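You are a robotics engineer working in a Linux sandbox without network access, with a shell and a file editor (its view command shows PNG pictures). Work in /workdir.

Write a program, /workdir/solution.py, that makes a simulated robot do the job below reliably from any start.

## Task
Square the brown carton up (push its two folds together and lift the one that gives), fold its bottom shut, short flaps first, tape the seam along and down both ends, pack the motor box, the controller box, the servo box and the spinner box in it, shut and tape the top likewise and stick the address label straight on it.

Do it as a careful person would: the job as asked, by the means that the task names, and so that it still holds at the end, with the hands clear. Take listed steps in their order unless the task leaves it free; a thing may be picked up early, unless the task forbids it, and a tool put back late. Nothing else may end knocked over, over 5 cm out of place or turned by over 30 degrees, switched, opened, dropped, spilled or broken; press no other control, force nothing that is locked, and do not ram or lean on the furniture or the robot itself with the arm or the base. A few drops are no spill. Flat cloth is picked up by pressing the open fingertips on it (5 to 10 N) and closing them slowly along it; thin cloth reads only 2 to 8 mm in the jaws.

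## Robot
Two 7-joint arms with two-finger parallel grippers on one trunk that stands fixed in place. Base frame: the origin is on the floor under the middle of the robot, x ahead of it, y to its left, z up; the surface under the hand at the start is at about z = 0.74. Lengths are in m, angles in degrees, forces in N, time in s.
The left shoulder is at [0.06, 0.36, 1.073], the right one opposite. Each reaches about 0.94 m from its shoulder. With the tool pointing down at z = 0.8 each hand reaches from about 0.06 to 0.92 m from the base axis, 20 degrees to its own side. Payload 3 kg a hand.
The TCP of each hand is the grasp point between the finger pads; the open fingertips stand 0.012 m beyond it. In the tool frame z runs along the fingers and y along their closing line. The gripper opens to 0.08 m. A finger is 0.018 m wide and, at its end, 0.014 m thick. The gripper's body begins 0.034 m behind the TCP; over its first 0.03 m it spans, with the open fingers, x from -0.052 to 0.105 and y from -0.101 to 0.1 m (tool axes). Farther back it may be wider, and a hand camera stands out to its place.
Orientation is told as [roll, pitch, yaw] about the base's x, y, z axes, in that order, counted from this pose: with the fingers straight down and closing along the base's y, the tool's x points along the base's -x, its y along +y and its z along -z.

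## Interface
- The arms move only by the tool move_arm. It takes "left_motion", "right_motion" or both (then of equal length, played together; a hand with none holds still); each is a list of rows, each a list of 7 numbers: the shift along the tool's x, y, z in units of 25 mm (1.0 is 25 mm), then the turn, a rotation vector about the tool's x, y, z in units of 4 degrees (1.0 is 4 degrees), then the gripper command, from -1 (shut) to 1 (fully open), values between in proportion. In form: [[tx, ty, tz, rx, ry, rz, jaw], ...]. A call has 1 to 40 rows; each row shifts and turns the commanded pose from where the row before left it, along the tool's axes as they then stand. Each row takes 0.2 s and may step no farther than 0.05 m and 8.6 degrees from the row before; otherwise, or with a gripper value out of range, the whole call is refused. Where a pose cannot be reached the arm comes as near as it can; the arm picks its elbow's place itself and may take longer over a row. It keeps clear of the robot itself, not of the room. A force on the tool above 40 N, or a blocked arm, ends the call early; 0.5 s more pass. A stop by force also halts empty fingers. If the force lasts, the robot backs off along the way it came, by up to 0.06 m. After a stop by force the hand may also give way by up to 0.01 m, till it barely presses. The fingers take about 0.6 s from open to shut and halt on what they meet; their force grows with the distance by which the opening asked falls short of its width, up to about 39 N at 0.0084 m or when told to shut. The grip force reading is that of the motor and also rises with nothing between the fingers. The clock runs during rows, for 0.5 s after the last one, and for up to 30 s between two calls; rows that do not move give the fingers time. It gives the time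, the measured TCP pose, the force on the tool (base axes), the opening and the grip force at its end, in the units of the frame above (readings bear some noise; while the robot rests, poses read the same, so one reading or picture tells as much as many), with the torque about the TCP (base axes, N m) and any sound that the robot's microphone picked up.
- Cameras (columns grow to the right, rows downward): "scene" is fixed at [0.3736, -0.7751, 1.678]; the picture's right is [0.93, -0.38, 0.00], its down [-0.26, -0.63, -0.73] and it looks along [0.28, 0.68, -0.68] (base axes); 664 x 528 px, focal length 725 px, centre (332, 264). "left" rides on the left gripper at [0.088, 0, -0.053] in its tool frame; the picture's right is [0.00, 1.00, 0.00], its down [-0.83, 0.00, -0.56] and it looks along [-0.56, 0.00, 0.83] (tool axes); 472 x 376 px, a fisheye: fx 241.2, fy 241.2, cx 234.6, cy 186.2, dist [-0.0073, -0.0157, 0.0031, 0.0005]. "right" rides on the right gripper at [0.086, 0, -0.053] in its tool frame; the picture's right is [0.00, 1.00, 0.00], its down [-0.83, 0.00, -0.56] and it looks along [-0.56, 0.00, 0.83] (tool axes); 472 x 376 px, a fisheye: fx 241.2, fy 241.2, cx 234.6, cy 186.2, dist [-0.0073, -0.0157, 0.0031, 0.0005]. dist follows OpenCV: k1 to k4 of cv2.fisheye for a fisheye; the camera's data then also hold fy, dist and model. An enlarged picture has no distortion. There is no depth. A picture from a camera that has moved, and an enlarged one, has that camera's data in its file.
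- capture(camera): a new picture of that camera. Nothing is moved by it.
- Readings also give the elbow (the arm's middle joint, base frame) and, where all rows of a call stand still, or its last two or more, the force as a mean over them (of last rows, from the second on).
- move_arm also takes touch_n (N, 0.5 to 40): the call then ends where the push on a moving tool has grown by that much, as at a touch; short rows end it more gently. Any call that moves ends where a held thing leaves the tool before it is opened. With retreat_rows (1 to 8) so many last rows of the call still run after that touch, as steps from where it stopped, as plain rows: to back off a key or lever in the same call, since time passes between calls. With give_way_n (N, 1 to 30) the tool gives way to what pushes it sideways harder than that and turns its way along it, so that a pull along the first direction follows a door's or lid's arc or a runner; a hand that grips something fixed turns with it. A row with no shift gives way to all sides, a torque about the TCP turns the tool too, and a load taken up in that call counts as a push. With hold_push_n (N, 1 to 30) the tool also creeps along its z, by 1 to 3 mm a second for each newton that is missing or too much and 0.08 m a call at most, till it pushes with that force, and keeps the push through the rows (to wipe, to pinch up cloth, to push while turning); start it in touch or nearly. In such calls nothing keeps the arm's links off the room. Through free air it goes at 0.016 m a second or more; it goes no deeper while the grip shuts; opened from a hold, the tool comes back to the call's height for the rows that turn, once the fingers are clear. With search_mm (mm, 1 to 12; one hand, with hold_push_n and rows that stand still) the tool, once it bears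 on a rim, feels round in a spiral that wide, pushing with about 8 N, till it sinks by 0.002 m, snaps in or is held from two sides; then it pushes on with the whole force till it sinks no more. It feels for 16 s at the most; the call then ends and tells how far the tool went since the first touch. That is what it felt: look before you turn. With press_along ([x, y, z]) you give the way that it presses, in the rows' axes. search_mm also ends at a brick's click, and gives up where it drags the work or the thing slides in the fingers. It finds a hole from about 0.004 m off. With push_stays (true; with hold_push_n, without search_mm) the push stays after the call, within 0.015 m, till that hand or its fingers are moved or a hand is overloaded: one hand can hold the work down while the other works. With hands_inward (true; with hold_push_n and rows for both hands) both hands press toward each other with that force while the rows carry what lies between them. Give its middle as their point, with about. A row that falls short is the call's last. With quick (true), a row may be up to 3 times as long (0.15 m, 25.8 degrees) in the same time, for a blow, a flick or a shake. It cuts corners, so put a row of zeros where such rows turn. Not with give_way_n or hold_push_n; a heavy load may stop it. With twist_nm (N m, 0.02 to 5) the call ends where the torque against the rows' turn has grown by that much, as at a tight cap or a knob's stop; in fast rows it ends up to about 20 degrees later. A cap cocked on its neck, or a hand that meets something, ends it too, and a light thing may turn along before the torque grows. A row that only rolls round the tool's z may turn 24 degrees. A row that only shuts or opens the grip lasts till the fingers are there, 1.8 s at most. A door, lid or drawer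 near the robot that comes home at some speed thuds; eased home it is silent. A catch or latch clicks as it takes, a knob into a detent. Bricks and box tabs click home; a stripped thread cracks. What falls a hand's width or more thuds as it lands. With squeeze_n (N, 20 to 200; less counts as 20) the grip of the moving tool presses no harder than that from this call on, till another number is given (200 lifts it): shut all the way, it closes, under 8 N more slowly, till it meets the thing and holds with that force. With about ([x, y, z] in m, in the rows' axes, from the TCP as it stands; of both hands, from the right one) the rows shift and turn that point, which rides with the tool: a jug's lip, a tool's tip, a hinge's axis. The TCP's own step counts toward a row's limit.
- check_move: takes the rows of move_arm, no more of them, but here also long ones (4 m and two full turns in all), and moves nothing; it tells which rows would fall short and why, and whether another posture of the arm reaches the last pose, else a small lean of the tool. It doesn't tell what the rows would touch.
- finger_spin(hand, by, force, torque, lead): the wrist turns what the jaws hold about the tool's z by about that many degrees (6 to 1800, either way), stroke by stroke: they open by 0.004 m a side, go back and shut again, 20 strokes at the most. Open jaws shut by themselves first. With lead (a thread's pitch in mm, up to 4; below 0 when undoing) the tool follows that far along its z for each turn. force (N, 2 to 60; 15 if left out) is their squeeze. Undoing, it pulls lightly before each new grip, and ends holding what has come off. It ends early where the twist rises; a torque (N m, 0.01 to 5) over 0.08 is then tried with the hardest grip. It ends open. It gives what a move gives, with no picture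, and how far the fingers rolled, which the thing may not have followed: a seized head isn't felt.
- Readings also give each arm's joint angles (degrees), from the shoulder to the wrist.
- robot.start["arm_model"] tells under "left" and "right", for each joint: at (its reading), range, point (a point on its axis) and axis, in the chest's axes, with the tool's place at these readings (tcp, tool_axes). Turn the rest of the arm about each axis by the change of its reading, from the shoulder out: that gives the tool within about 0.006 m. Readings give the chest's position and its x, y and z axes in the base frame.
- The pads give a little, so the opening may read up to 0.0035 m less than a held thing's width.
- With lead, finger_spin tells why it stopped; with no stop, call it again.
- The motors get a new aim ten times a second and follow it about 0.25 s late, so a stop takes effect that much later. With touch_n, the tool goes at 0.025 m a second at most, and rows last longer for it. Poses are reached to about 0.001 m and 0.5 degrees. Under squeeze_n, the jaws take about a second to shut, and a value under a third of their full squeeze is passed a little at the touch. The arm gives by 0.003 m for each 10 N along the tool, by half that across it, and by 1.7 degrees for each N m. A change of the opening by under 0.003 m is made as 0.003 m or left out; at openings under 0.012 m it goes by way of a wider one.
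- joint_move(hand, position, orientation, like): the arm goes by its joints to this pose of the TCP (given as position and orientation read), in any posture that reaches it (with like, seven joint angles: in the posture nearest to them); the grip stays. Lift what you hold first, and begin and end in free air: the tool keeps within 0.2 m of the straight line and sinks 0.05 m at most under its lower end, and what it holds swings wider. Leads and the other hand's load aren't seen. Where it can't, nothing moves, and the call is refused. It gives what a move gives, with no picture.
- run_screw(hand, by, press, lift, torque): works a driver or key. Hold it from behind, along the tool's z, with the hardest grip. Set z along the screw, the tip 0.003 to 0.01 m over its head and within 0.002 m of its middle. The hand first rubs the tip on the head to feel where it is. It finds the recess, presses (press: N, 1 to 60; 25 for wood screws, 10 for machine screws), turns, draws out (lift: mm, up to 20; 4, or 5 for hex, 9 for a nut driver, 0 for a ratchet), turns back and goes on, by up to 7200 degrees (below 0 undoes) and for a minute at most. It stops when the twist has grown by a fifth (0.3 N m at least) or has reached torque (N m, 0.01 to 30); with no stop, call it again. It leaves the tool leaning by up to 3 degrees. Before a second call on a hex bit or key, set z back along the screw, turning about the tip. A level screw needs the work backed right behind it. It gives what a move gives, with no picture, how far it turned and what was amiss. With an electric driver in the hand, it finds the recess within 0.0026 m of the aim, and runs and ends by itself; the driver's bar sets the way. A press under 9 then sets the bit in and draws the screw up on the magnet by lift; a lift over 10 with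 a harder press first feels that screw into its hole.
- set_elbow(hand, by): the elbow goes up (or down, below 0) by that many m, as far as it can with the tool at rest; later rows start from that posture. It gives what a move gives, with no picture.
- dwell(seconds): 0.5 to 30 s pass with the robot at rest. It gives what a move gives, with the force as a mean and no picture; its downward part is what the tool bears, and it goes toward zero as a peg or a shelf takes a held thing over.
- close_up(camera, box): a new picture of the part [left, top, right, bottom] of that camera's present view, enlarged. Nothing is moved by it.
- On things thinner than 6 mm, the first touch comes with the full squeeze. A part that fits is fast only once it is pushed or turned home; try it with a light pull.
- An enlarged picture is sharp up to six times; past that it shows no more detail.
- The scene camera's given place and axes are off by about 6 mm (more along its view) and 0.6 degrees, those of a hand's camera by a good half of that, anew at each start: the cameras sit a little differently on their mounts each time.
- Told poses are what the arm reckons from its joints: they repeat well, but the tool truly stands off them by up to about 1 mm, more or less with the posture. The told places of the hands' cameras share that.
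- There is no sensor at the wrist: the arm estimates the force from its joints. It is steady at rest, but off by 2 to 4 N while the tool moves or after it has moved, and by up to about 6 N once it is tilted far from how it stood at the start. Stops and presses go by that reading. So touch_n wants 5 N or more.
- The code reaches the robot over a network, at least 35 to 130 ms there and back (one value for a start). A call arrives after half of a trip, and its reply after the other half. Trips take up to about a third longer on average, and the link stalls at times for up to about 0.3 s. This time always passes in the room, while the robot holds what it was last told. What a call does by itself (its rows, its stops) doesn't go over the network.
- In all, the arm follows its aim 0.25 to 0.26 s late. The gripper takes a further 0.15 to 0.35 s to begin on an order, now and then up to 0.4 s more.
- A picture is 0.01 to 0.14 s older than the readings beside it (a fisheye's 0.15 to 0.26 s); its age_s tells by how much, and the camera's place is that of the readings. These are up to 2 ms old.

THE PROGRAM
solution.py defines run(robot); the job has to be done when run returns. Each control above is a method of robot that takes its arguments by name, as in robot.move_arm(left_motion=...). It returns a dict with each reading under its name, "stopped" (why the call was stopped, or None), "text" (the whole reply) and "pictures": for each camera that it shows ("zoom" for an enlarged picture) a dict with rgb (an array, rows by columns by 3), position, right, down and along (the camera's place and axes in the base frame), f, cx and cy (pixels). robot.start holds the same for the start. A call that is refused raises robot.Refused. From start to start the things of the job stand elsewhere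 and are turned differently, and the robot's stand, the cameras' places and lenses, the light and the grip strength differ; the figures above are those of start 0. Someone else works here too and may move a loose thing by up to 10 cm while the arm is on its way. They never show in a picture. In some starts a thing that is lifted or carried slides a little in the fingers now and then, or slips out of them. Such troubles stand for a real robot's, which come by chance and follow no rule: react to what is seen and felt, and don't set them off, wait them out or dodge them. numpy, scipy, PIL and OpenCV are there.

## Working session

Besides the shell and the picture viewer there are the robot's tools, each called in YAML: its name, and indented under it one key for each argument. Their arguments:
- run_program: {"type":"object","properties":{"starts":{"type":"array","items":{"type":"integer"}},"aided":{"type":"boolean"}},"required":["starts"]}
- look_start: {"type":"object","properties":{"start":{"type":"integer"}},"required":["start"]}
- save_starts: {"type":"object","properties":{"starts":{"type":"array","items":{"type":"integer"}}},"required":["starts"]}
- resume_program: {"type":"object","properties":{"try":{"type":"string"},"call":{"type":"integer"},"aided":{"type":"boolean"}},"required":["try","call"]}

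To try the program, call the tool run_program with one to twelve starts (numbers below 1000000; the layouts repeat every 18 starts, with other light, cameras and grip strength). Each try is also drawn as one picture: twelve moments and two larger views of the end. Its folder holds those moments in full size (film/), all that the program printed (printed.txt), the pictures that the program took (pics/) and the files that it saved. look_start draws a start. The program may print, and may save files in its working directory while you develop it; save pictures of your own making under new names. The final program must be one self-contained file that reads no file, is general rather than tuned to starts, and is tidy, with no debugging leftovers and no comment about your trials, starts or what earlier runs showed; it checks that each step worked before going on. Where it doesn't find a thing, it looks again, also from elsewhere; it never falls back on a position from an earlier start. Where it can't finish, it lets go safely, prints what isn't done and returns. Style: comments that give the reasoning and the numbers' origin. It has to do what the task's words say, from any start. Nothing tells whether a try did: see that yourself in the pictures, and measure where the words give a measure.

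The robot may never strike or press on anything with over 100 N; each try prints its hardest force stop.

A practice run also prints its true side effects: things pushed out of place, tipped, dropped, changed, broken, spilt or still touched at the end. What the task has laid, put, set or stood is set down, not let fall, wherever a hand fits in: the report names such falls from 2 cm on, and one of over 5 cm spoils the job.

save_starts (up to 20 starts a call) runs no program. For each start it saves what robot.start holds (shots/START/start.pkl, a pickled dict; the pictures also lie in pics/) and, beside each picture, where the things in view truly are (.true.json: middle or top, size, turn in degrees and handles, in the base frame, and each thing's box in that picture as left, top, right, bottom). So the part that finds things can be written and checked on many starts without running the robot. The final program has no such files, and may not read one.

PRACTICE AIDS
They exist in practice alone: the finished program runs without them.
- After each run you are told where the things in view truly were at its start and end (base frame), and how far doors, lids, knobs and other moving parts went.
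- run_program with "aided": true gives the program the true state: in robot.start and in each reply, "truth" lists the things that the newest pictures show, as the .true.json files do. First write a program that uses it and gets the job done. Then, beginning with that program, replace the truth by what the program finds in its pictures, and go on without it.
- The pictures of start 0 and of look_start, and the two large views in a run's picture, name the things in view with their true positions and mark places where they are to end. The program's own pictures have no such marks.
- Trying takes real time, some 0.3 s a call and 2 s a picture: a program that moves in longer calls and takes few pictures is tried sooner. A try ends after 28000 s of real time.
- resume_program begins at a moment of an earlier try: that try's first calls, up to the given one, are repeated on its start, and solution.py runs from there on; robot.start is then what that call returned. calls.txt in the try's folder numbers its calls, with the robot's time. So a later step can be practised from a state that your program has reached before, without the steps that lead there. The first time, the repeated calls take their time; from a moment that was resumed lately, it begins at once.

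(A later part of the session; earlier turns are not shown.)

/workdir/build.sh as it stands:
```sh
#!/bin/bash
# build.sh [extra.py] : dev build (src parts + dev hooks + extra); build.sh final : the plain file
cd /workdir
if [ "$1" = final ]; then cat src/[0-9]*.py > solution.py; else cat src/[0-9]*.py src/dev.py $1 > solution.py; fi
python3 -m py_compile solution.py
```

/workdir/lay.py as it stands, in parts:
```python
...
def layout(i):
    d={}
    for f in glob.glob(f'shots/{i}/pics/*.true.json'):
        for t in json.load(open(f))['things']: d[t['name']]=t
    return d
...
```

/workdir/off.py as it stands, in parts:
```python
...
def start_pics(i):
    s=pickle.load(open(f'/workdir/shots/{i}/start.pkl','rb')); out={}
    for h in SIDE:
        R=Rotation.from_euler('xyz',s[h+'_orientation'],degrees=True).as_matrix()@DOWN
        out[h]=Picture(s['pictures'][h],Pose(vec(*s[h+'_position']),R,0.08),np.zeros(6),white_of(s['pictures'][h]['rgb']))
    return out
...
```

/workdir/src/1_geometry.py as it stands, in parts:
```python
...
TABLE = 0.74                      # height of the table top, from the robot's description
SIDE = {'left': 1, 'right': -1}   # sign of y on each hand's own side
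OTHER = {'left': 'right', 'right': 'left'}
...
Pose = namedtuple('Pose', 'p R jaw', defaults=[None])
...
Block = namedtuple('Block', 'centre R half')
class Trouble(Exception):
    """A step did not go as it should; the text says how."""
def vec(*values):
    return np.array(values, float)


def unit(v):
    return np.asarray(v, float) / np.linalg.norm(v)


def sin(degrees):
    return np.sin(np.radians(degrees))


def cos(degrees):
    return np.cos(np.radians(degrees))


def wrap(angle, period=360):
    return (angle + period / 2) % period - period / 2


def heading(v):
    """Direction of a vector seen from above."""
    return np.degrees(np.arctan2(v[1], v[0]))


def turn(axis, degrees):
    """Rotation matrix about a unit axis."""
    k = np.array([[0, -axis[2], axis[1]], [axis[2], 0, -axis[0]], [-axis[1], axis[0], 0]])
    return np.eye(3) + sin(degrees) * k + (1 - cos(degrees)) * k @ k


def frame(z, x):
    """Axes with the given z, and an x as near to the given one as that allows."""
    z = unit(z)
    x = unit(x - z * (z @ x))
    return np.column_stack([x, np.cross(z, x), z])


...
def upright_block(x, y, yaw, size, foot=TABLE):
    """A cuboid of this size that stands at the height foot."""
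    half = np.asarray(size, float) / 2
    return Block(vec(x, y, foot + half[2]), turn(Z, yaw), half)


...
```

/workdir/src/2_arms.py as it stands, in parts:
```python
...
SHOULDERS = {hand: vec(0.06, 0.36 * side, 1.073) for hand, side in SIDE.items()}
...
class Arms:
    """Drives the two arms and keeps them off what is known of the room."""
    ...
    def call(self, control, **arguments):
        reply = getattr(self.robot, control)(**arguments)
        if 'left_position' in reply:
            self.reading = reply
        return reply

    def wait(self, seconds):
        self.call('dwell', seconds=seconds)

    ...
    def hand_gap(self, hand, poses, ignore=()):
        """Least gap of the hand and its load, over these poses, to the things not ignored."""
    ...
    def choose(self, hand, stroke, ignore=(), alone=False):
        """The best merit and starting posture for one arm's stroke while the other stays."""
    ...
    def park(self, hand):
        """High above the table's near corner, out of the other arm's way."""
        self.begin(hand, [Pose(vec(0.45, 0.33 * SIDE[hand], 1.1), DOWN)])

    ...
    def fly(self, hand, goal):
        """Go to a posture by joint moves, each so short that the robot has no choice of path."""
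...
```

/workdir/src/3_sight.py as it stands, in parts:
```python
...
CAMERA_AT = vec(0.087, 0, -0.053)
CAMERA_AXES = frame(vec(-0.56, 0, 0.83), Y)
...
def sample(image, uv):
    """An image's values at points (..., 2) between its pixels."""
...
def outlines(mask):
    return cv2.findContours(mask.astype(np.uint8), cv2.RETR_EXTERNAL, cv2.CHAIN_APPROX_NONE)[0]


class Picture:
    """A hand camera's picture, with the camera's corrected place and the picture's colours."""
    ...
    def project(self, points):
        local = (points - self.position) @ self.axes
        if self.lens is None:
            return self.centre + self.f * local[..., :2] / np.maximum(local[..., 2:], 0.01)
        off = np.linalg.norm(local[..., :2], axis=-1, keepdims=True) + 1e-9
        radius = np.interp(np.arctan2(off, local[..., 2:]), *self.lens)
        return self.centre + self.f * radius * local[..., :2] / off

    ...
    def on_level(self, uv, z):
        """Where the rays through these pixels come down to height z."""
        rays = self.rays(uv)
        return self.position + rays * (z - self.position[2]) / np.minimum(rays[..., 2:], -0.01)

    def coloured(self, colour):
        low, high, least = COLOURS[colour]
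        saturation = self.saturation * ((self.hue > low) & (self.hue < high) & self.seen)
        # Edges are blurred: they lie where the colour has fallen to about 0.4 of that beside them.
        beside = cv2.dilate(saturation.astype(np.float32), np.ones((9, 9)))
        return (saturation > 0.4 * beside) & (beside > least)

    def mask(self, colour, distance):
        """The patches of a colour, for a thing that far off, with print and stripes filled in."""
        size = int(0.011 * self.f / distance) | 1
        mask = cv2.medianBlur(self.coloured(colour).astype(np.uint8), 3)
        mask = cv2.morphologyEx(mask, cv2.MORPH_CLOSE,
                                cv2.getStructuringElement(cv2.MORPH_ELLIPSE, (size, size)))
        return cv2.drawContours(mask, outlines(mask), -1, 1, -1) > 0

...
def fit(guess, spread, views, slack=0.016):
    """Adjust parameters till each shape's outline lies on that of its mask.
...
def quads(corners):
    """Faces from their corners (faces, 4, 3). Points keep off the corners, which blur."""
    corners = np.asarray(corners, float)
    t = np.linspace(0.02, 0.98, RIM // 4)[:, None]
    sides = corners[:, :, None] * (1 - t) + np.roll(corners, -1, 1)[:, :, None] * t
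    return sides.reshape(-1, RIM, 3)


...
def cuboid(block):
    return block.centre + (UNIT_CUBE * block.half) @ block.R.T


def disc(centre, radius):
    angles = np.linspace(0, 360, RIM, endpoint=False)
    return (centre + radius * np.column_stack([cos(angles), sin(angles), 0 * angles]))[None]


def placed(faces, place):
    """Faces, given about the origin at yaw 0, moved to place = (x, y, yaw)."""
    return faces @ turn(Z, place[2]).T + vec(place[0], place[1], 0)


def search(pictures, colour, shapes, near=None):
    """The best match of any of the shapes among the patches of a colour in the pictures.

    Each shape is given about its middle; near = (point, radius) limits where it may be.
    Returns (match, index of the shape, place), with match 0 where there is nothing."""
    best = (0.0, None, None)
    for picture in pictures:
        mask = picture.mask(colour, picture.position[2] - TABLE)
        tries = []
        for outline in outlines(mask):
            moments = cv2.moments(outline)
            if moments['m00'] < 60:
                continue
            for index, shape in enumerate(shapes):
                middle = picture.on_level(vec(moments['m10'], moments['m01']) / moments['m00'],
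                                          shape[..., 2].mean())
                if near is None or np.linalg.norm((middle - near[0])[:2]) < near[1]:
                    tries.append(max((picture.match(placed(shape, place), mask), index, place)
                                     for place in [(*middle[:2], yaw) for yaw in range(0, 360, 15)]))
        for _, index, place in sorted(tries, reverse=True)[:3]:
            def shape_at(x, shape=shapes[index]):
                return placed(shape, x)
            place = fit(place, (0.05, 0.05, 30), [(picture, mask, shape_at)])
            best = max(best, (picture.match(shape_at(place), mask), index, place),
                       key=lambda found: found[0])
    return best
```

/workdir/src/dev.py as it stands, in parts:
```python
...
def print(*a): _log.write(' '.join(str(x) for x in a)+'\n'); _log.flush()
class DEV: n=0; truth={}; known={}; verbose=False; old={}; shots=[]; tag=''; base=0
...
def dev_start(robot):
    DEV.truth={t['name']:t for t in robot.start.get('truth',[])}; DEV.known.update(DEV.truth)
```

View /workdir/v/a.png

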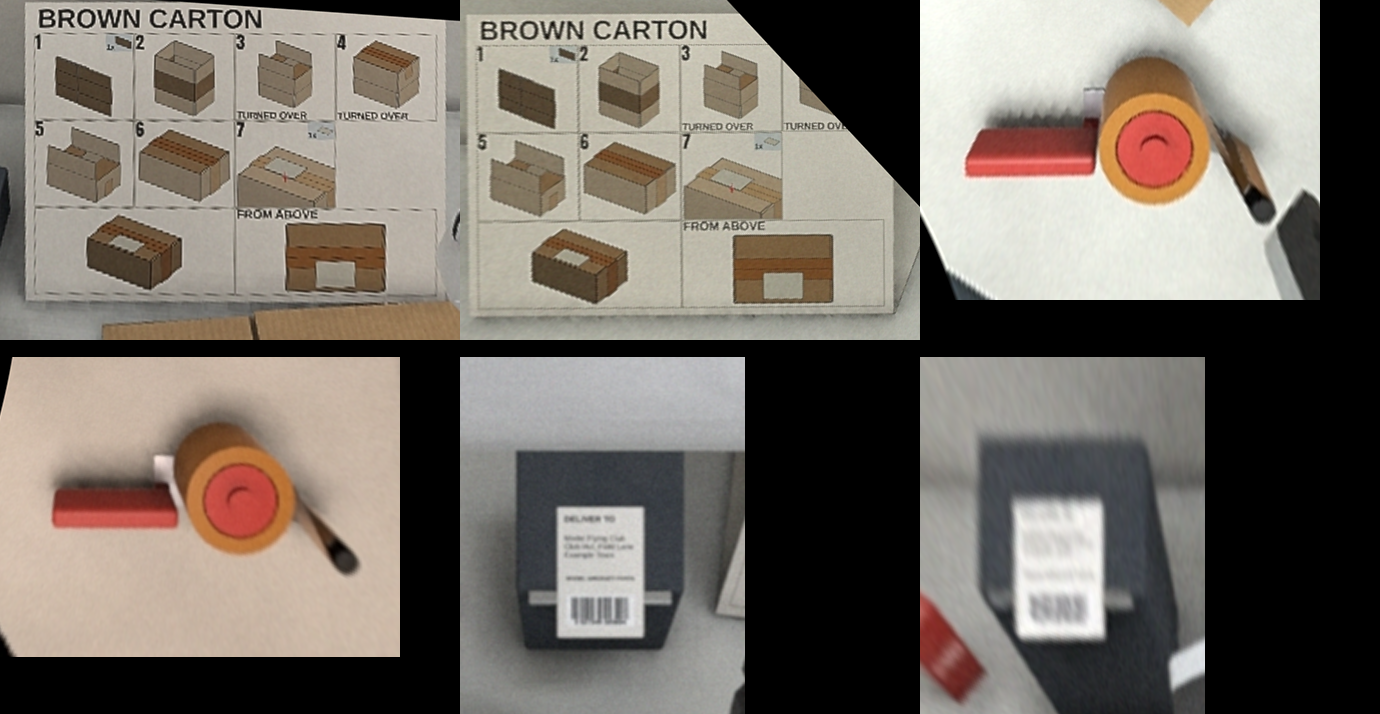

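```bash
cd /workdir; cat > src/4_eyes.py <<'E'
# ---- the things, measured on them ----

Box = namedtuple('Box', 'colour size')   # size: width, length, height
BOXES = {'motor box': Box('green', (0.052, 0.085, 0.038)),
         'controller box': Box('yellow', (0.045, 0.095, 0.024)),
         'servo box': Box('blue', (0.048, 0.062, 0.030)),
         'spinner box': Box('red', (0.044, 0.044, 0.040))}

# The carton: half its length and width between the middles of the walls, and its flaps.
HALF_LONG, HALF_WIDE, WALL, FLAP, BOARD = 0.112, 0.077, 0.097, 0.075, 0.0035
SLOT = 0.004           # a flap ends this far short of the corner
SHORT_DROP = 0.004     # the short flaps' creases lie this much nearer the middle than the long
RIM_ON_FLAPS = TABLE + FLAP + WALL   # height of the long creases while it stands on open flaps
RIM_ON_BOTTOM = TABLE + 0.098        # and once it stands on its shut bottom

# The flat carton about its middle, with x from the fold that stays down to the fold that
# lifts. Beneath lie a long and then a short wall, on top a short and then a long one.
FLAT_HALF = vec(0.1865, 0.124)
FLAT_SLOT = -0.035     # where the slots between the upper flaps show
FLAT = np.concatenate([cuboid(Block(vec(x, 0, TABLE + z), np.eye(3), vec(*half))) for x, z, half in (
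    (-0.075, 0.0018, (0.108, 0.124, 0.0018)), (0.075, 0.011, (0.108, 0.124, 0.0018)),
    (-0.11, 0.0035, (0.0765, 0.049, 0.0035)), (0.11, 0.009, (0.0765, 0.049, 0.0035)),
    (0, 0.006, (0.183, 0.1205, 0.002)))])

# The tape gun as it lies, about the middle of its roll, with x along the handle to the nose.
GUN_GRIP = vec(-0.079, -0.023, 0.771)      # the handle's front end, nearest the gun's weight
GUN_PARTS = {'handle': Block(vec(-0.1225, -0.023, 0.769), np.eye(3), vec(0.0635, 0.011, 0.015)),
             'roll': Block(vec(0, 0, 0.769), np.eye(3), vec(0.054, 0.054, 0.029)),
             'nose': Block(vec(0.075, -0.04, 0.769), turn(Z, -35), vec(0.05, 0.022, 0.029))}
GUN_RED = np.concatenate([cuboid(GUN_PARTS['handle']), disc(vec(0, 0, 0.797), 0.036)])

# The label about its middle, with x from its free edge back over the feeder.
LABEL_HALF, LABEL_Z = vec(0.045, 0.03), TABLE + 0.075
LABEL = quads([[(a * LABEL_HALF[0], b * LABEL_HALF[1], LABEL_Z)
                for a, b in ((-1, -1), (1, -1), (1, 1), (-1, 1))]])
FEEDER = Block(vec(0.038, 0, TABLE + 0.037), np.eye(3), vec(0.055, 0.058, 0.037))

# The leaflet leans back 30 degrees. Its drawings and its blank places, as (from its left
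# edge, up from its foot).
LEAFLET_WIDTH, LEAFLET_HEIGHT, LEAFLET_UP = 0.42, 0.305, vec(sin(30), 0, cos(30))
DRAWINGS = vec([0.058, 0.215], [0.159, 0.225], [0.26, 0.22], [0.36, 0.23], [0.058, 0.13],
               [0.159, 0.135], [0.26, 0.115], [0.109, 0.048], [0.31, 0.042])
BLANKS = vec([0.36, 0.135], [0.21, 0.045], [0.028, 0.045], [0.392, 0.045], [0.33, 0.287],
             [0.11, 0.287], [0.36, 0.11], [0.36, 0.16], [0.185, 0.045], [0.235, 0.045])


def moved_block(block, place):
    return Block(placed(block.centre, place), turn(Z, place[2]) @ block.R, block.half)


def carton_faces(rim, shear=0.0, short=(0, 0), long=(0, 0)):
    """The standing carton about its middle, with its seam along x.

    short holds the angles of the flaps at +x and -x, long those at +y and -y; 0 is straight
    up, 90 shut. shear leans the short walls away from square."""
    across = (HALF_WIDE + BOARD / 2) * vec(sin(shear), cos(shear), 0)
    along = (HALF_LONG + BOARD / 2) * X
    faces = []
    for middle, side, angle, drop in ((along, across, short[0], SHORT_DROP),
                                      (-along, across, short[1], SHORT_DROP),
                                      (across, along, long[0], 0), (-across, along, long[1], 0)):
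        edge = side - SLOT * unit(side)
        inward = unit(np.cross(Z, side))
        inward = -inward * np.sign(inward @ middle)
        crease, foot = middle + (rim - drop) * Z, middle + (rim - WALL + drop) * Z
        tip = crease + FLAP * (sin(angle) * inward + cos(angle) * Z)
        ground = middle + min(TABLE + drop, foot[2]) * Z
        faces += [[a - half, a + half, b + half, b - half]
                  for a, b, half in ((foot, crease, side), (crease, tip, edge), (ground, foot, edge))]
    return quads(faces)


def lying_faces(shear):
    """The opened carton still lying on its long wall, about the middle of that wall."""
    faces = carton_faces(RIM_ON_FLAPS, shear) - (RIM_ON_FLAPS - WALL / 2) * Z
    faces = faces @ turn(X, 90).T
    return faces + (HALF_WIDE + BOARD / 2) * vec(sin(shear), 0, cos(shear)) + TABLE * Z


class Eyes:
    """Aims the hand cameras, finds the things and enters them in the arms' room."""

    def __init__(self, arms):
        self.arms = arms
        self.mount = {hand: np.zeros(6) for hand in SIDE}
        self.white, self.first = {}, {}
        for hand in SIDE:
            data = arms.robot.start['pictures'][hand]
            # Most of the bright half of the first picture is grey table and wall.
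            pixels = np.asarray(data['rgb'], float)[40:240, 90:380].reshape(-1, 3)
            self.white[hand] = np.median(pixels[pixels.mean(1) > np.median(pixels.mean(1))], 0)
            self.first[hand] = self.picture(hand, data)
        self.places = {}   # name -> (x, y, yaw) as last seen
        self.sizes = {name: box.size for name, box in BOXES.items()}   # as each now lies
        # Till they are seen, wall and loose things are taken at the worst they could be.
        arms.room['left wall'] = upright_block(0.6, 0.62, 0, (2, 0.2, 1.5))
        arms.room['unseen low'] = upright_block(0.65, 0, 0, (0.9, 1.4, 0.08))
        arms.room['unseen high'] = upright_block(1.05, 0, 0, (0.4, 1.4, 0.28))

    # ---- taking pictures ----

    def picture(self, hand, data):
        return Picture(data, self.arms.pose(hand), self.mount[hand], self.white[hand])

    def glance(self, hand):
        self.arms.wait(0.5)   # a picture is up to 0.26 s old, so the arm must have come to rest
        return self.picture(hand, self.arms.call('capture', camera=hand)['pictures'][hand])

    def zoom(self, hand, target, radius):
        """An enlarged picture of a ball round the target, from where the hand is."""
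        self.arms.wait(0.5)
        tool, first = self.arms.pose(hand), self.first[hand]
        ball = target + radius * np.vstack([np.eye(3), -np.eye(3), [*product((-0.58, 0.58), repeat=3)]])
        uv = first.project(first.tool.p + (ball - tool.p) @ tool.R @ first.tool.R.T)
        uv = uv.clip(0, vec(*first.shape[::-1]))
        box = [int(edge) for edge in (*uv.min(0), *uv.max(0))]
        if min(box[2] - box[0], box[3] - box[1]) < 16:
            return self.glance(hand)
        return self.picture(hand, self.arms.call('close_up', camera=hand, box=box)['pictures']['zoom'])

    def aim(self, hand, target, offsets, ups=(-X, Y, -Y, X)):
        """Put the camera at the first handy offset from the target, with one of ups upward.

        The target comes 14 degrees above the picture's middle, clear of the fingers."""
        options = []
        for offset, up in product(offsets, ups):
            axes = frame(-offset, np.cross(-up, -offset)) @ turn(X, -14)
            R = axes @ CAMERA_AXES.T
            pose = Pose(target + offset - R @ CAMERA_AT, R)
            if self.arms.hand_gap(hand, [pose]) > 0.015:
                options.append(self.arms.choose(hand, [pose]))
                if options[-1][0] > 0.45:
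                    break
        merit, q = max(options, key=lambda option: option[0], default=(-1, None))
        if merit <= 0.1:
            raise Trouble(f'the {hand} camera cannot be brought to look at {target.round(2)}')
        self.arms.fly(hand, q)

    def look(self, hand, target, radius, distance, ups=(-X, Y, -Y, X)):
        """An enlarged picture from above; slanted toward the shoulder if reach requires it."""
        home = unit((SHOULDERS[hand] - target) * vec(1, 1, 0))
        offsets = [distance * (cos(slant) * Z + sin(slant) * home) for slant in (8, 25, 40)]
        self.aim(hand, target, offsets, ups)
        return self.zoom(hand, target, radius)

    def sweep(self, shift=0.0):
        """Wide pictures that cover the table between them, from places varied by shift."""
        pictures = []
        for hand, target, offset in (('right', vec(0.45, -0.2, TABLE), vec(0.05, -0.05, 0.42)),
                                     ('right', vec(0.72, -0.2, TABLE), vec(-0.2, -0.03, 0.42)),
                                     ('left', vec(0.72, 0.27, TABLE), vec(-0.2, 0.03, 0.42))):
            self.aim(hand, target + shift * vec(1, SIDE[hand], 0), [offset], (-X,))
            pictures.append(self.glance(hand))
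        return pictures

    # ---- the cameras' own errors ----

    def calibrate(self, hand, place):
        """Find how a camera sits on its hand, from the flat carton seen in three attitudes.

        The carton's size gives the error along the view, the turns between the views the rest."""
        middle = vec(*place[:2], TABLE)
        self.mount[hand] = np.zeros(6)
        views = []
        for up in (-X, turn(Z, 80) @ -X, turn(Z, -80) @ -X):
            picture = self.look(hand, middle, 0.24, 0.36, (up, turn(Z, 25) @ up, turn(Z, -25) @ up))
            mask = picture.mask('card', 0.36)
            # Someone may have moved the carton meanwhile; then the views do not belong together.
            if picture.match(placed(FLAT, place), mask) < 0.8:
                raise Trouble('the flat carton is not where it was seen')

            def seen_from_mount(x, picture=picture):
                R = picture.tool.R
                swing = Rotation.from_rotvec(R @ x[3:6], degrees=True).as_matrix()
                return picture.position + (placed(FLAT, x[6:]) - picture.position - R @ x[:3]) @ swing
            views.append((picture, mask, seen_from_mount))
        # The description puts the errors near 3.5 mm and 0.35 degrees. Outline points are
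        # far from independent, so these spreads are set at half of that.
        x = fit([0] * 6 + [*place], [0.002] * 3 + [0.15] * 3 + [0.02, 0.02, 5], views)
        if min(picture.match(shape(x), mask) for picture, mask, shape in views) < 0.85:
            raise Trouble(f'the views of the {hand} camera do not agree')
        self.mount[hand] = x[:6]

    # ---- what stands still ----

    def find_wall(self, picture):
        """The left wall's foot is the darkest straight line on that side of the table."""
        x, y = np.linspace(0.4, 0.85, 40), np.arange(0.42, 0.75, 0.002)
        best = (0, None, None)
        for yaw in np.arange(-5, 5.1, 1):
            grid = np.stack(np.broadcast_arrays(x, y[:, None] + (x - 0.65) * sin(yaw), TABLE), -1)
            uv = picture.project(grid)
            values = np.where(sample(picture.seen, uv) > 0.99, sample(picture.value, uv), 1)
            dip = np.median(np.minimum(values[:-20], values[20:]) - values[10:-10], axis=1)
            best = max(best, (dip.max(), y[10 + dip.argmax()], yaw), key=lambda line: line[0])
        if best[0] > 0.04:
            self.arms.room['left wall'] = upright_block(0.65, best[1] + 0.1, best[2], (2, 0.2, 1.5))

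    def find_leaflet(self, pictures):
        """Place the leaflet where its drawings are brown and its blank places are not."""
        around = vec([0, 0], [0.018, 0], [-0.018, 0], [0, 0.018], [0, -0.018])
        corners = np.stack(np.meshgrid(np.arange(0.7, 1.05, 0.004), np.arange(-0.1, 0.45, 0.004),
                                       [TABLE]), -1).reshape(-1, 1, 3)

        def brownness(spots):
            points = corners - spots[:, :1] * Y + spots[:, 1:] * LEAFLET_UP
            total = count = 0
            for picture in pictures:
                uv = picture.project(points)
                brown = picture.saturation.clip(0, 0.2) * (np.abs(picture.hue - 30) < 20)
                seen = sample(picture.seen, uv)
                total, count = total + (sample(brown, uv) * seen).sum(1), count + seen.sum(1)
            return total / (count + 0.2 * len(spots))
        score = brownness((DRAWINGS[:, None] + around).reshape(-1, 2)) - brownness(BLANKS)
        if score.max() < 0.07:
            raise Trouble('the leaflet is not to be seen')
        # All behind the board counts as taken, since its prop stands there.
        R = frame(LEAFLET_UP, X)
        half = vec(0.1, LEAFLET_WIDTH / 2 + 0.005, LEAFLET_HEIGHT / 2 + 0.06)
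        foot = corners[score.argmax(), 0] - LEAFLET_WIDTH / 2 * Y
        self.arms.room['leaflet'] = Block(foot + R @ vec(0.095, 0, LEAFLET_HEIGHT / 2 - 0.05), R, half)
        # The leaflet is 0.193 m deep, and the far wall cannot be nearer than its back.
        self.arms.room['far wall'] = upright_block(foot[0] + 0.293, 0, 0, (0.2, 2, 1.5))

    # ---- loose things ----

    def enter(self, name, place):
        """Note where a thing lies, and make it an obstacle there."""
        self.places[name] = vec(*place)
        if name == 'gun':
            parts = {'gun ' + part: block for part, block in GUN_PARTS.items()}
        elif name == 'label':
            parts = {'feeder': FEEDER, 'label': upright_block(0, 0, 0, (0.09, 0.06, 0.002), LABEL_Z)}
        elif name == 'flat':
            parts = {'carton': upright_block(0, 0, 0, (*2 * FLAT_HALF, 0.013))}
        else:
            parts = {name: upright_block(0, 0, 0, self.sizes[name])}
        self.arms.room.update({key: moved_block(block, place) for key, block in parts.items()})

    def forget(self, name):
        for key in [key for key in self.arms.room if key.startswith(name)]:
            del self.arms.room[key]

    def spot_flat(self, pictures, near=None):
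        match, _, place = search(pictures, 'card', [FLAT], near)
        if match < 0.5:
            return match, None
        # The dark slots between the upper flaps tell which way round it lies.
        along, across = np.meshgrid(np.linspace(-0.012, 0.012, 25), np.linspace(0.06, 0.11, 6))
        strips = np.stack([np.r_[along, along] + FLAT_SLOT, np.r_[across, -across],
                           np.full((12, 25), TABLE + 0.01)], -1)

        def slot_depth(yaw):
            depths = []
            for picture in pictures:
                uv = picture.project(placed(strips, (*place[:2], yaw)))
                values = sample(picture.value, uv)
                depths += [*(1 - values.min(1) / values.max(1))[sample(picture.seen, uv).all(1)]]
            return np.median(depths) if depths else 0
        return match, vec(*place[:2], wrap(max((place[2], place[2] + 180), key=slot_depth)))

    def spot_label(self, pictures, near=None):
        """The label is the white patch on the dark feeder; its free edge is the nearer end."""
        best = (0.0, None)
        for picture in pictures:
            table = np.median(picture.value[picture.seen & (picture.value > 0.5)])
            size = int(0.012 * picture.f / (picture.position[2] - LABEL_Z)) | 1
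            dark = (picture.value < 0.45 * table) & (picture.saturation < 0.25) & picture.seen
            dark = cv2.morphologyEx(dark.astype(np.uint8), cv2.MORPH_OPEN, np.ones((size, size)))
            feeder = np.zeros(picture.shape, np.uint8)
            cv2.fillPoly(feeder, [cv2.convexHull(outline) for outline in outlines(dark)], 1)
            match, _, place = search([picture], (picture.value > 0.7 * table) & (feeder > 0), [LABEL], near)
            if match > best[0]:
                best = (match, vec(*place[:2], wrap(place[2], 180)))
        return best

    def spot(self, name, pictures, near=None):
        """How well the pictures show a thing, from 0 to 1, and its place."""
        if name == 'flat':
            return self.spot_flat(pictures, near)
        if name == 'label':
            return self.spot_label(pictures, near)
        if name == 'gun':
            return search(pictures, 'red', [GUN_RED], near)[::2]
        return search(pictures, BOXES[name].colour,
                      [cuboid(upright_block(0, 0, 0, self.sizes[name]))], near)[::2]


E
python3 - <<'E'
s=open('/workdir/src/3_sight.py').read()
s=s.replace('''        """The patches of a colour, for a thing that far off, with print and stripes filled in."""
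''','''        """The patches of a colour (or of given pixels), with print and stripes filled in."""
        pixels = self.coloured(colour) if isinstance(colour, str) else colour
''').replace("cv2.medianBlur(self.coloured(colour).astype(np.uint8), 3)","cv2.medianBlur(pixels.astype(np.uint8), 3)")
s=s.replace("""                middle = picture.on_level(vec(moments['m10'], moments['m01']) / moments['m00'],
                                          shape[..., 2].mean())
                if near is None or np.linalg.norm((middle - near[0])[:2]) < near[1]:""","""                middle = picture.on_level(vec(moments['m10'], moments['m01']) / moments['m00'],
                                          shape[..., 2].mean())
                if np.linalg.norm(middle[:2] - near[0][:2]) < near[1]:""").replace("def search(pictures, colour, shapes, near=None):","def search(pictures, colour, shapes, near):")
open('/workdir/src/3_sight.py','w').write(s)
s=open('/workdir/src/4_eyes.py').read()
s=s.replace("near=None","near=ANYWHERE").replace("\n\ndef moved_block","\nANYWHERE = (vec(0.62, -0.05), 0.7)   # a circle round the whole table\n\n\ndef moved_block",1)
open('/workdir/src/4_eyes.py','w').write(s)
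E
cat > t6.py <<'E'
from off import *
class FA: room={}
for i in range(18):
    P=start_pics(i); T=layout(i); e=Eyes.__new__(Eyes); e.arms=FA(); e.arms.room={}; e.sizes={n:b.size for n,b in BOXES.items()}; ps=list(P.values()); t0=time.time()
    e.find_wall(P['left']); w=e.arms.room.get('left wall'); line=f"{i} wall {w and (round(w.centre[1]-0.1,3),round(heading(w.R[:,0])))}"
    try:
        e.find_leaflet(ps); line+=f" leaf {e.arms.room['far wall'].centre[0]-0.293+0.0965:.3f},{e.arms.room['leaflet'].centre[1]:.3f}"
    except Trouble: line+=' noleaf'
    if 'leaflet' in T: line+=str(T['leaflet']['centre'][:2])
    for n,tn in(('flat','brown carton'),('gun','red tape gun'),('label','address label')):
        m,x=e.spot(n,ps); line+=f' | {n} {m:.2f}'
        if x is None: continue
        if tn in T:
            t=T[tn]; y=t['yaw']+(90 if n=='label' else 0); c=vec(*t['centre'])+turn(Z,y)@{'flat':vec(0.075,0,0),'gun':vec(0.035,0.007,0),'label':vec(0,0,0)}[n]
            line+=f" e {(x[0]-c[0])*1000:.0f},{(x[1]-c[1])*1000:.0f},{wrap(x[2]-y):.0f}"
        else: line+=f' {x.round(2)}'
    print(line,f'{time.time()-t0:.1f}s')
E
python3 t6.py
```

```text
0 wall (np.float64(0.54), 0) leaf 0.969,-0.078 | flat 0.95 e -14,-7,1 | gun 0.87 e 0,9,3 | label 0.00 1.0s
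1 wall (np.float64(0.542), 0) leaf 0.945,-0.058[0.918, -0.047] | flat 0.75 e 46,-38,-91 | gun 0.90 e -2,5,4 | label 0.17 e -15,-9,-94 0.9s
2 wall (np.float64(0.59), 0) leaf 0.957,-0.054 | flat 0.98 [   0.54    0.03 -154.55] | gun 0.72 [  0.65  -0.31 364.78] | label 0.00 1.0s
3 wall (np.float64(0.59), 0) leaf 0.913,0.010 | flat 0.96 [   0.59   -0.04 -118.22] | gun 0.85 [  0.68  -0.37 353.69] | label 0.00 1.0s
4 wall (np.float64(0.548), 0) leaf 0.997,-0.098 | flat 0.98 [   0.58   -0.03 -115.3 ] | gun 0.92 [ 0.71 -0.37 23.7 ] | label 0.00 0.8s
5 wall (np.float64(0.554), 0) leaf 0.977,-0.082 | flat 0.98 e 1,3,-0 | gun 0.86 [ 0.76 -0.43 10.3 ] | label 0.00 0.9s
6 wall (np.float64(0.548), -1) leaf 0.997,-0.054 | flat 0.96 [   0.64   -0.09 -151.34] | gun 0.50 [  0.68   0.23 171.62] | label 0.41 e -14,-11,-39 1.0s
7 wall (np.float64(0.538), 0) leaf 1.017,0.006[0.983, 0.01] | flat 0.98 [   0.55   -0.01 -169.35] | gun 0.89 e -1,1,3 | label 0.21 e -39,-10,1 1.0s
8 wall (np.float64(0.586), 0) leaf 0.965,0.006 | flat 0.97 e -0,-5,-0 | gun 0.89 e -3,0,2 | label 0.09 e -42,5,11 1.1s
9 wall (np.float64(0.588), 0) leaf 1.029,-0.002 | flat 0.93 e 1,2,0 | gun 0.83 [ 0.72 -0.29 29.08] | label 0.00 0.8s
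10 wall (np.float64(0.538), 0) leaf 0.949,-0.134[0.943, -0.129] | flat 0.96 [   0.56   -0.02 -175.97] | gun 0.89 e 2,9,2 | label 0.00 1.0s
11 wall (np.float64(0.596), 0) leaf 0.965,-0.010[0.936, -0.009] | flat 0.96 [   0.51    0.03 -171.1 ] | gun 0.74 [  0.71  -0.37 366.64] | label 0.15 e -15,6,64 1.1s
12 wall (np.float64(0.542), 0) leaf 0.865,-0.070 | flat 0.96 e -6,-7,1 | gun 0.81 [ 0.64 -0.36  2.82] | label 0.35 e -12,4,1 0.9s
13 wall (np.float64(0.548), -1) leaf 0.993,-0.058 | flat 0.97 e -5,-8,-0 | gun 0.90 [  0.75  -0.4  350.61] | label 0.00 0.8s
14 wall (np.float64(0.638), -1) leaf 0.933,0.058[0.907, 0.061] | flat 0.80 e -1,-1,-11 | gun 0.87 e 3,0,2 | label 0.31 e 23,-14,70 0.9s
15 wall (np.float64(0.544), 0) leaf 0.929,-0.010 | flat 0.97 e -3,-4,0 | gun 0.92 e -7,3,3 | label 0.00 1.0s
16 wall (np.float64(0.538), 0) leaf 1.009,-0.070 | flat 0.99 e 1,7,0 | gun 0.74 [  0.79  -0.42 359.75] | label 0.44 e -8,7,-13 0.8s
17 wall (np.float64(0.596), 0) leaf 0.933,-0.046 | flat 0.97 e -4,2,0 | gun 0.86 [  0.72  -0.33 357.72] | label 0.43 e -3,14,-22 1.0s
```

```bash
cd /workdir; cat >> src/4_eyes.py <<'E'
    def locate(self, name, hand):
        """Measure a thing from close by. If it is not where it was, search the whole table."""
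        radius, distance = {'flat': (0.24, 0.36), 'gun': (0.18, 0.3)}.get(name, (0.09, 0.22))
        for shift in (0.0, 0.04, -0.04):
            if name in self.places:
                middle = vec(*self.places[name][:2], LABEL_Z if name == 'label' else TABLE + 0.02)
                if name == 'gun':
                    middle = placed(GUN_GRIP * vec(0.7, 1, 1), self.places[name])
                picture = self.look(hand, middle, radius, distance)
                match, place = self.spot(name, [picture], (middle, radius))
                if match > 0.8:
                    self.enter(name, place)
                    return place
            match, place = self.spot(name, self.sweep(shift))
            if match > 0.5:
                self.enter(name, place)
        raise Trouble(f'the {name} is not to be found')


E
python3 - <<'E'
s=open('/workdir/src/4_eyes.py').read()
s=s.replace("near)[::2]\n\n\n    def locate","near)[::2]\n\n    def locate")
open('/workdir/src/4_eyes.py','w').write(s)
E
cat >> src/dev.py <<'E'
TRUE={'flat':'brown carton','gun':'red tape gun','label':'address label'}
def true_place(n):
    t=DEV.known.get(TRUE.get(n,n))
    if not t: return None
    y=t['yaw']+(90 if n=='label' else 0); c=vec(*t['centre'])+turn(Z,y)@{'flat':vec(0.075,0,0),'gun':vec(0.035,0.007,0)}.get(n,vec(0,0,0))
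    return vec(c[0],c[1],y)
_spot=Eyes.spot
def _spot2(s,n,pics,*a):
    m,x=_spot(s,n,pics,*a); t=true_place(n)
    print(f'spot {n} {m:.2f}','' if x is None else x.round(3),'' if x is None or t is None else f"err {(x[0]-t[0])*1000:.1f},{(x[1]-t[1])*1000:.1f},{wrap(x[2]-t[2],90 if 'box' in n else 360):.1f}")
    return m,x
Eyes.spot=_spot2
E
cat > /tmp/x.py <<'E'
def run(robot):
    dev_start(robot); a=Arms(robot); e=Eyes(a)
    DEV.tag='sweep'; ps=e.sweep(); e.find_wall(ps[2]); e.find_leaflet(ps[1:])
    print('wall',a.room['left wall'].centre[1]-0.1,'leaf',a.room['far wall'].centre[0]-0.293+0.0965,a.room['leaflet'].centre[1],DEV.known.get('leaflet',{}).get('centre'))
    for n in ['flat','gun','label',*BOXES]:
        m,x=e.spot(n,ps)
        if n=='label' and m<0.6: x=true_place(n); m=1
        if m>0.5: e.enter(n,x)
    e.forget('unseen')
    for h in('right','left'):
        DEV.tag='cal'; a.park(OTHER[h])
        try: e.calibrate(h,e.places['flat'])
        except Trouble as t: print('TROUBLE',t)
        print('mount',h,e.mount[h]*[1e3,1e3,1e3,1,1,1])
        for n in (['flat','gun'] if h=='right' else ['flat',*BOXES,'label']):
            DEV.tag=n
            x=e.places[n]; mid=vec(*x[:2],0.76) if n!='label' else vec(*x[:2],0.815)
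            if n=='gun': mid=placed(GUN_GRIP*vec(.7,1,1),x)
            try: e.spot(n,[e.look(h,mid,*{'flat': (0.24, 0.36), 'gun': (0.18, 0.3)}.get(n, (0.09, 0.22)))],(mid,0.15))
            except Trouble as t: print('TROUBLE',t)
E
./build.sh /tmp/x.py
```

```text
(no output)
```

run_program:
  starts: [1,5,6,14]
  aided: true

```text
start 1: the program ran to its end; ended at 80 s after 62 calls; force stops 0; side effects: none; picture: runs/052_start1/film.png
truly, at the start (base frame, m): brown carton middle [0.453, 0.005, 0.742], turned 142.0 degrees; motor box middle [0.493, 0.244, 0.759], turned 53.0 degrees; brown carton inside top [0.479, 0.038, 0.818], turned 142.0 degrees; controller box middle [0.606, 0.38, 0.752], turned -117.0 degrees; servo box middle [0.684, 0.104, 0.755], turned 122.0 degrees; spinner box middle [0.748, 0.284, 0.76], turned 115.0 degrees; address label middle [0.867, 0.295, 0.815], turned -59.0 degrees; brown carton left wall middle [0.481, -0.017, 0.748], turned to 2.0 degrees (shut 90.0, open 0.0); brown carton left top flap middle [0.43, -0.082, 0.748], turned to 0.0 degrees (shut 90.0, open 0.0); brown carton left bottom flap middle [0.532, 0.048, 0.748], turned to 0.0 degrees (shut 90.0, open 0.0); brown carton back bottom flap middle [0.389, 0.165, 0.751], turned to 0.0 degrees (shut 90.0, open 0.0); brown carton front top flap middle [0.4, -0.063, 0.742], turned to 0.0 degrees (shut 90.0, open 0.0); brown carton front bottom flap middle [0.507, 0.072, 0.742], turned to 0.0 degrees (shut 90.0, open 0.0); leaflet middle [0.918, -0.047, 0.873], turned -92.0 degrees; brown carton back wall middle [0.336, 0.097, 0.751], turned to 178.0 degrees (shut 90.0, open 0.0); red tape gun middle [0.622, -0.437, 0.769], turned -12.0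 degrees
truly, at the end (base frame, m): brown carton middle [0.453, 0.005, 0.742], turned 142.0 degrees; motor box middle [0.493, 0.244, 0.759], turned 53.0 degrees; brown carton inside top [0.479, 0.038, 0.818], turned 142.0 degrees; controller box middle [0.606, 0.38, 0.752], turned -117.0 degrees; servo box middle [0.684, 0.104, 0.755], turned 122.0 degrees; spinner box middle [0.748, 0.284, 0.76], turned 115.0 degrees; address label middle [0.867, 0.295, 0.815], turned -59.0 degrees; label feeder middle [0.9, 0.315, 0.777], turned -59.0 degrees; leaflet middle [0.918, -0.047, 0.873], turned -92.0 degrees; red tape gun middle [0.622, -0.437, 0.769], turned -12.0 degrees; brown carton left bottom flap middle [0.532, 0.048, 0.748], turned to 0.0 degrees (shut 90.0, open 0.0); brown carton left top flap middle [0.43, -0.082, 0.748], turned to 0.0 degrees (shut 90.0, open 0.0); brown carton front bottom flap middle [0.507, 0.072, 0.742], turned to 0.0 degrees (shut 90.0, open 0.0); brown carton front top flap middle [0.4, -0.063, 0.742], turned to 0.0 degrees (shut 90.0, open 0.0)
truly, parts that move: brown carton left wall turns from 90 (shut) to 0 (open) degrees: 2 at the start, 2 to 2 on the way, 2 at the end; brown carton left top flap turns from 90 (shut) to 0 (open) degrees: 0 at the start, 0 to 0 on the way, 0 at the end; brown carton left bottom flap turns from 90 (shut) to 0 (open) degrees: 0 at the start, 0 to 0 on the way, 0 at the end; brown carton back bottom flap turns from 90 (shut) to 0 (open) degrees: 0 at the start, 0 to 0 on the way, 0 at the end; brown carton front top flap turns from 90 (shut) to 0 (open) degrees: 0 at the start, 0 to 0 on the way, 0 at the end; brown carton front bottom flap turns from 90 (shut) to 0 (open) degrees: 0 at the start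, 0 to 0 on the way, 0 at the end; brown carton back wall turns from 90 (shut) to 0 (open) degrees: 178 at the start, 178 to 178 on the way, 178 at the end; brown carton back top flap turns from 90 (shut) to 0 (open) degrees: 0 at the start, 0 to 0 on the way, 0 at the end

start 5: the program ran to its end; ended at 93 s after 73 calls; force stops 0; side effects: none; picture: runs/052_start5/film.png
truly, at the start (base frame, m): brown carton middle [0.598, -0.01, 0.742], turned -94.0 degrees; motor box middle [0.652, 0.223, 0.759], turned -98.0 degrees; brown carton inside top [0.556, -0.007, 0.818], turned -94.0 degrees; controller box middle [0.585, 0.351, 0.752], turned 89.0 degrees; servo box middle [0.74, 0.32, 0.755], turned -107.0 degrees; spinner box middle [0.901, 0.407, 0.76], turned -39.0 degrees; address label middle [0.865, 0.241, 0.815], turned -90.0 degrees; brown carton back wall middle [0.586, -0.16, 0.751], turned to 178.0 degrees (shut 90.0, open 0.0); brown carton back bottom flap middle [0.5, -0.153, 0.751], turned to 0.0 degrees (shut 90.0, open 0.0); brown carton right wall middle [0.584, -0.195, 0.744], turned to 2.0 degrees (shut 90.0, open 0.0); brown carton right bottom flap middle [0.502, -0.189, 0.744], turned to -0.0 degrees (shut 90.0, open 0.0); brown carton back top flap middle [0.673, -0.166, 0.751], turned to 0.0 degrees (shut 90.0, open 0.0); brown carton right top flap middle [0.666, -0.201, 0.744], turned to -0.0 degrees (shut 90.0, open 0.0); brown carton front bottom flap middle [0.512, -0.004, 0.742], turned to 0.0 degrees (shut 90.0, open 0.0); brown carton left wall middle [0.6, 0.025, 0.748], turned to 2.0 degrees (shut 90.0, open 0.0); brown carton front top flap middle [0.684, -0.017, 0.742], turned to 0.0 degrees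 (shut 90.0, open 0.0)
truly, at the end (base frame, m): brown carton middle [0.598, -0.01, 0.742], turned -94.0 degrees; motor box middle [0.652, 0.223, 0.759], turned -98.0 degrees; brown carton inside top [0.556, -0.007, 0.818], turned -94.0 degrees; controller box middle [0.585, 0.351, 0.752], turned 89.0 degrees; servo box middle [0.74, 0.32, 0.755], turned -107.0 degrees; spinner box middle [0.901, 0.407, 0.76], turned -39.0 degrees; address label middle [0.865, 0.241, 0.815], turned -90.0 degrees; label feeder middle [0.903, 0.241, 0.777], turned -90.0 degrees; brown carton right bottom flap middle [0.502, -0.189, 0.744], turned to -0.0 degrees (shut 90.0, open 0.0); brown carton left top flap middle [0.683, 0.019, 0.748], turned to 0.0 degrees (shut 90.0, open 0.0); brown carton back bottom flap middle [0.5, -0.153, 0.751], turned to 0.0 degrees (shut 90.0, open 0.0); brown carton right wall middle [0.584, -0.195, 0.744], turned to 2.0 degrees (shut 90.0, open 0.0); brown carton back wall middle [0.586, -0.16, 0.751], turned to 178.0 degrees (shut 90.0, open 0.0); brown carton front top flap middle [0.684, -0.017, 0.742], turned to 0.0 degrees (shut 90.0, open 0.0); leaflet middle [0.951, -0.083, 0.873], turned -97.0 degrees; brown carton left wall middle [0.6, 0.025, 0.748], turned to 2.0 degrees (shut 90.0, open 0.0)
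truly, parts that move: brown carton back wall turns from 90 (shut) to 0 (open) degrees: 178 at the start, 178 to 178 on the way, 178 at the end; brown carton back bottom flap turns from 90 (shut) to 0 (open) degrees: 0 at the start, 0 to 0 on the way, 0 at the end; brown carton right wall turns from 90 (shut) to 0 (open) degrees: 2 at the start, 2 to 2 on the way, 2 at the end; brown carton right bottom flap turns from 90 (shut) to 0 (open) degrees: -0 at the start, -0 to -0 on the way, -0 at the end; brown carton back top flap turns from 90 (shut) to 0 (open) degrees: 0 at the start, 0 to 0 on the way, 0 at the end; brown carton right top flap turns from 90 (shut) to 0 (open) degrees: -0 at the start, -0 to -0 on the way, -0 at the end; brown carton front bottom flap turns from 90 (shut) to 0 (open) degrees: 0 at the start, 0 to 0 on the way, 0 at the end; brown carton left wall turns from 90 (shut) to 0 (open) degrees: 2 at the start, 2 to 2 on the way, 2 at the end

start 6: the program ran to its end; ended at 88 s after 68 calls; force stops 0; side effects: none; picture: runs/052_start6/film.png
truly, at the start (base frame, m): motor box middle [0.636, 0.189, 0.759], turned 162.0 degrees; brown carton inside top [0.687, -0.015, 0.818], turned -151.0 degrees; controller box middle [0.635, 0.364, 0.752], turned 169.0 degrees; servo box middle [0.807, 0.161, 0.755], turned -153.0 degrees; spinner box middle [0.72, 0.227, 0.76], turned 134.0 degrees; address label middle [0.867, 0.337, 0.815], turned -109.0 degrees; brown carton back wall middle [0.575, -0.124, 0.751], turned to 178.0 degrees (shut 90.0, open 0.0); brown carton right wall middle [0.544, -0.141, 0.744], turned to 2.0 degrees (shut 90.0, open 0.0); brown carton right top flap middle [0.584, -0.213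, 0.744], turned to -0.0 degrees (shut 90.0, open 0.0); brown carton back top flap middle [0.617, -0.2, 0.751], turned to 0.0 degrees (shut 90.0, open 0.0); brown carton right bottom flap middle [0.505, -0.069, 0.744], turned to -0.0 degrees (shut 90.0, open 0.0); brown carton back bottom flap middle [0.534, -0.048, 0.751], turned to 0.0 degrees (shut 90.0, open 0.0); brown carton front top flap middle [0.748, -0.128, 0.742], turned to 0.0 degrees (shut 90.0, open 0.0); brown carton left wall middle [0.738, -0.035, 0.748], turned to 2.0 degrees (shut 90.0, open 0.0); brown carton front bottom flap middle [0.666, 0.024, 0.742], turned to 0.0 degrees (shut 90.0, open 0.0); brown carton left top flap middle [0.777, -0.108, 0.748], turned to 0.0 degrees (shut 90.0, open 0.0)
truly, at the end (base frame, m): motor box middle [0.636, 0.189, 0.759], turned 162.0 degrees; brown carton inside top [0.687, -0.015, 0.818], turned -151.0 degrees; controller box middle [0.635, 0.364, 0.752], turned 169.0 degrees; servo box middle [0.807, 0.161, 0.755], turned -153.0 degrees; spinner box middle [0.72, 0.227, 0.76], turned 134.0 degrees; address label middle [0.867, 0.337, 0.815], turned -109.0 degrees; label feeder middle [0.903, 0.325, 0.777], turned -109.0 degrees; brown carton left bottom flap middle [0.698, 0.037, 0.748], turned to 0.0 degrees (shut 90.0, open 0.0); leaflet middle [0.973, -0.046, 0.873], turned -90.0 degrees; brown carton front bottom flap middle [0.666, 0.024, 0.742], turned to 0.0 degrees (shut 90.0, open 0.0); brown carton left wall middle [0.738, -0.035, 0.748], turned to 2.0 degrees (shut 90.0, open 0.0); brown carton back top flap middle [0.617, -0.2, 0.751], turned to 0.0 degrees (shut 90.0, open 0.0); brown carton right wall middle [0.544, -0.141, 0.744],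 turned to 2.0 degrees (shut 90.0, open 0.0); brown carton back wall middle [0.575, -0.124, 0.751], turned to 178.0 degrees (shut 90.0, open 0.0); brown carton left top flap middle [0.777, -0.108, 0.748], turned to 0.0 degrees (shut 90.0, open 0.0); brown carton right bottom flap middle [0.505, -0.069, 0.744], turned to -0.0 degrees (shut 90.0, open 0.0)
truly, parts that move: brown carton back wall turns from 90 (shut) to 0 (open) degrees: 178 at the start, 178 to 178 on the way, 178 at the end; brown carton right wall turns from 90 (shut) to 0 (open) degrees: 2 at the start, 2 to 2 on the way, 2 at the end; brown carton right top flap turns from 90 (shut) to 0 (open) degrees: -0 at the start, -0 to -0 on the way, -0 at the end; brown carton back top flap turns from 90 (shut) to 0 (open) degrees: 0 at the start, 0 to 0 on the way, 0 at the end; brown carton right bottom flap turns from 90 (shut) to 0 (open) degrees: -0 at the start, -0 to -0 on the way, -0 at the end; brown carton back bottom flap turns from 90 (shut) to 0 (open) degrees: 0 at the start, 0 to 0 on the way, 0 at the end; brown carton front top flap turns from 90 (shut) to 0 (open) degrees: 0 at the start, 0 to 0 on the way, 0 at the end; brown carton left wall turns from 90 (shut) to 0 (open) degrees: 2 at the start, 2 to 2 on the way, 2 at the end

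start 14: the program ran to its end; ended at 86 s after 69 calls; force stops 0; side effects: none; picture: runs/052_start14/film.png
truly, at the start (base frame, m): brown carton middle [0.672, 0.077, 0.742], turned -86.0 degrees; motor box middle [0.55, 0.272, 0.759], turned 37.0 degrees; brown carton inside top [0.63, 0.074, 0.818], turned -86.0 degrees; controller box middle [0.723, 0.495, 0.752], turned 178.0 degrees; servo box middle [0.719, 0.271, 0.755], turned -77.0 degrees; spinner box middle [0.611, 0.389, 0.76], turned 150.0 degrees; address label middle [0.822, 0.368, 0.815], turned -100.0 degrees; brown carton back bottom flap middle [0.596, -0.078, 0.751], turned to 0.0 degrees (shut 90.0, open 0.0); brown carton back wall middle [0.682, -0.072, 0.751], turned to 178.0 degrees (shut 90.0, open 0.0); brown carton back top flap middle [0.768, -0.067, 0.751], turned to 0.0 degrees (shut 90.0, open 0.0); red tape gun middle [0.738, -0.27, 0.769], turned 0.0 degrees; brown carton front bottom flap middle [0.586, 0.071, 0.742], turned to 0.0 degrees (shut 90.0, open 0.0); brown carton left bottom flap middle [0.587, 0.106, 0.748], turned to 0.0 degrees (shut 90.0, open 0.0); brown carton left wall middle [0.669, 0.112, 0.748], turned to 2.0 degrees (shut 90.0, open 0.0); leaflet middle [0.907, 0.061, 0.873], turned -89.0 degrees; brown carton front top flap middle [0.758, 0.083, 0.742], turned to 0.0 degrees (shut 90.0, open 0.0)
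truly, at the end (base frame, m): motor box middle [0.55, 0.272, 0.759], turned 37.0 degrees; brown carton inside top [0.63, 0.074, 0.818], turned -86.0 degrees; controller box middle [0.723, 0.495, 0.752], turned 178.0 degrees; servo box middle [0.719, 0.271, 0.755], turned -77.0 degrees; spinner box middle [0.611, 0.389, 0.76], turned 150.0 degrees; address label middle [0.822, 0.368, 0.815], turned -100.0 degrees; label feeder middle [0.86, 0.361, 0.777], turned -100.0 degrees; brown carton left top flap middle [0.752, 0.118, 0.748], turned to 0.0 degrees (shut 90.0, open 0.0); leaflet middle [0.907, 0.061, 0.873], turned -89.0 degrees; brown carton front top flap middle [0.758, 0.083, 0.742], turned to 0.0 degrees (shut 90.0, open 0.0); brown carton left wall middle [0.669, 0.112, 0.748], turned to 2.0 degrees (shut 90.0, open 0.0); brown carton left bottom flap middle [0.587, 0.106, 0.748], turned to 0.0 degrees (shut 90.0, open 0.0); brown carton front bottom flap middle [0.586, 0.071, 0.742], turned to 0.0 degrees (shut 90.0, open 0.0); brown carton back top flap middle [0.768, -0.067, 0.751], turned to 0.0 degrees (shut 90.0, open 0.0); brown carton back wall middle [0.682, -0.072, 0.751], turned to 178.0 degrees (shut 90.0, open 0.0)
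truly, parts that move: brown carton back bottom flap turns from 90 (shut) to 0 (open) degrees: 0 at the start, 0 to 0 on the way, 0 at the end; brown carton back wall turns from 90 (shut) to 0 (open) degrees: 178 at the start, 178 to 178 on the way, 178 at the end; brown carton back top flap turns from 90 (shut) to 0 (open) degrees: 0 at the start, 0 to 0 on the way, 0 at the end; brown carton front bottom flap turns from 90 (shut) to 0 (open) degrees: 0 at the start, 0 to 0 on the way, 0 at the end; brown carton left bottom flap turns from 90 (shut) to 0 (open) degrees: 0 at the start, 0 to 0 on the way, 0 at the end; brown carton left wall turns from 90 (shut) to 0 (open) degrees: 2 at the start, 2 to 2 on the way, 2 at the end; brown carton front top flap turns from 90 (shut) to 0 (open) degrees: 0 at the start, 0 to 0 on the way, 0 at the end; brown carton left top flap turns from 90 (shut) to 0 (open) degrees: 0 at the start, 0 to 0 on the way, 0 at the end
```

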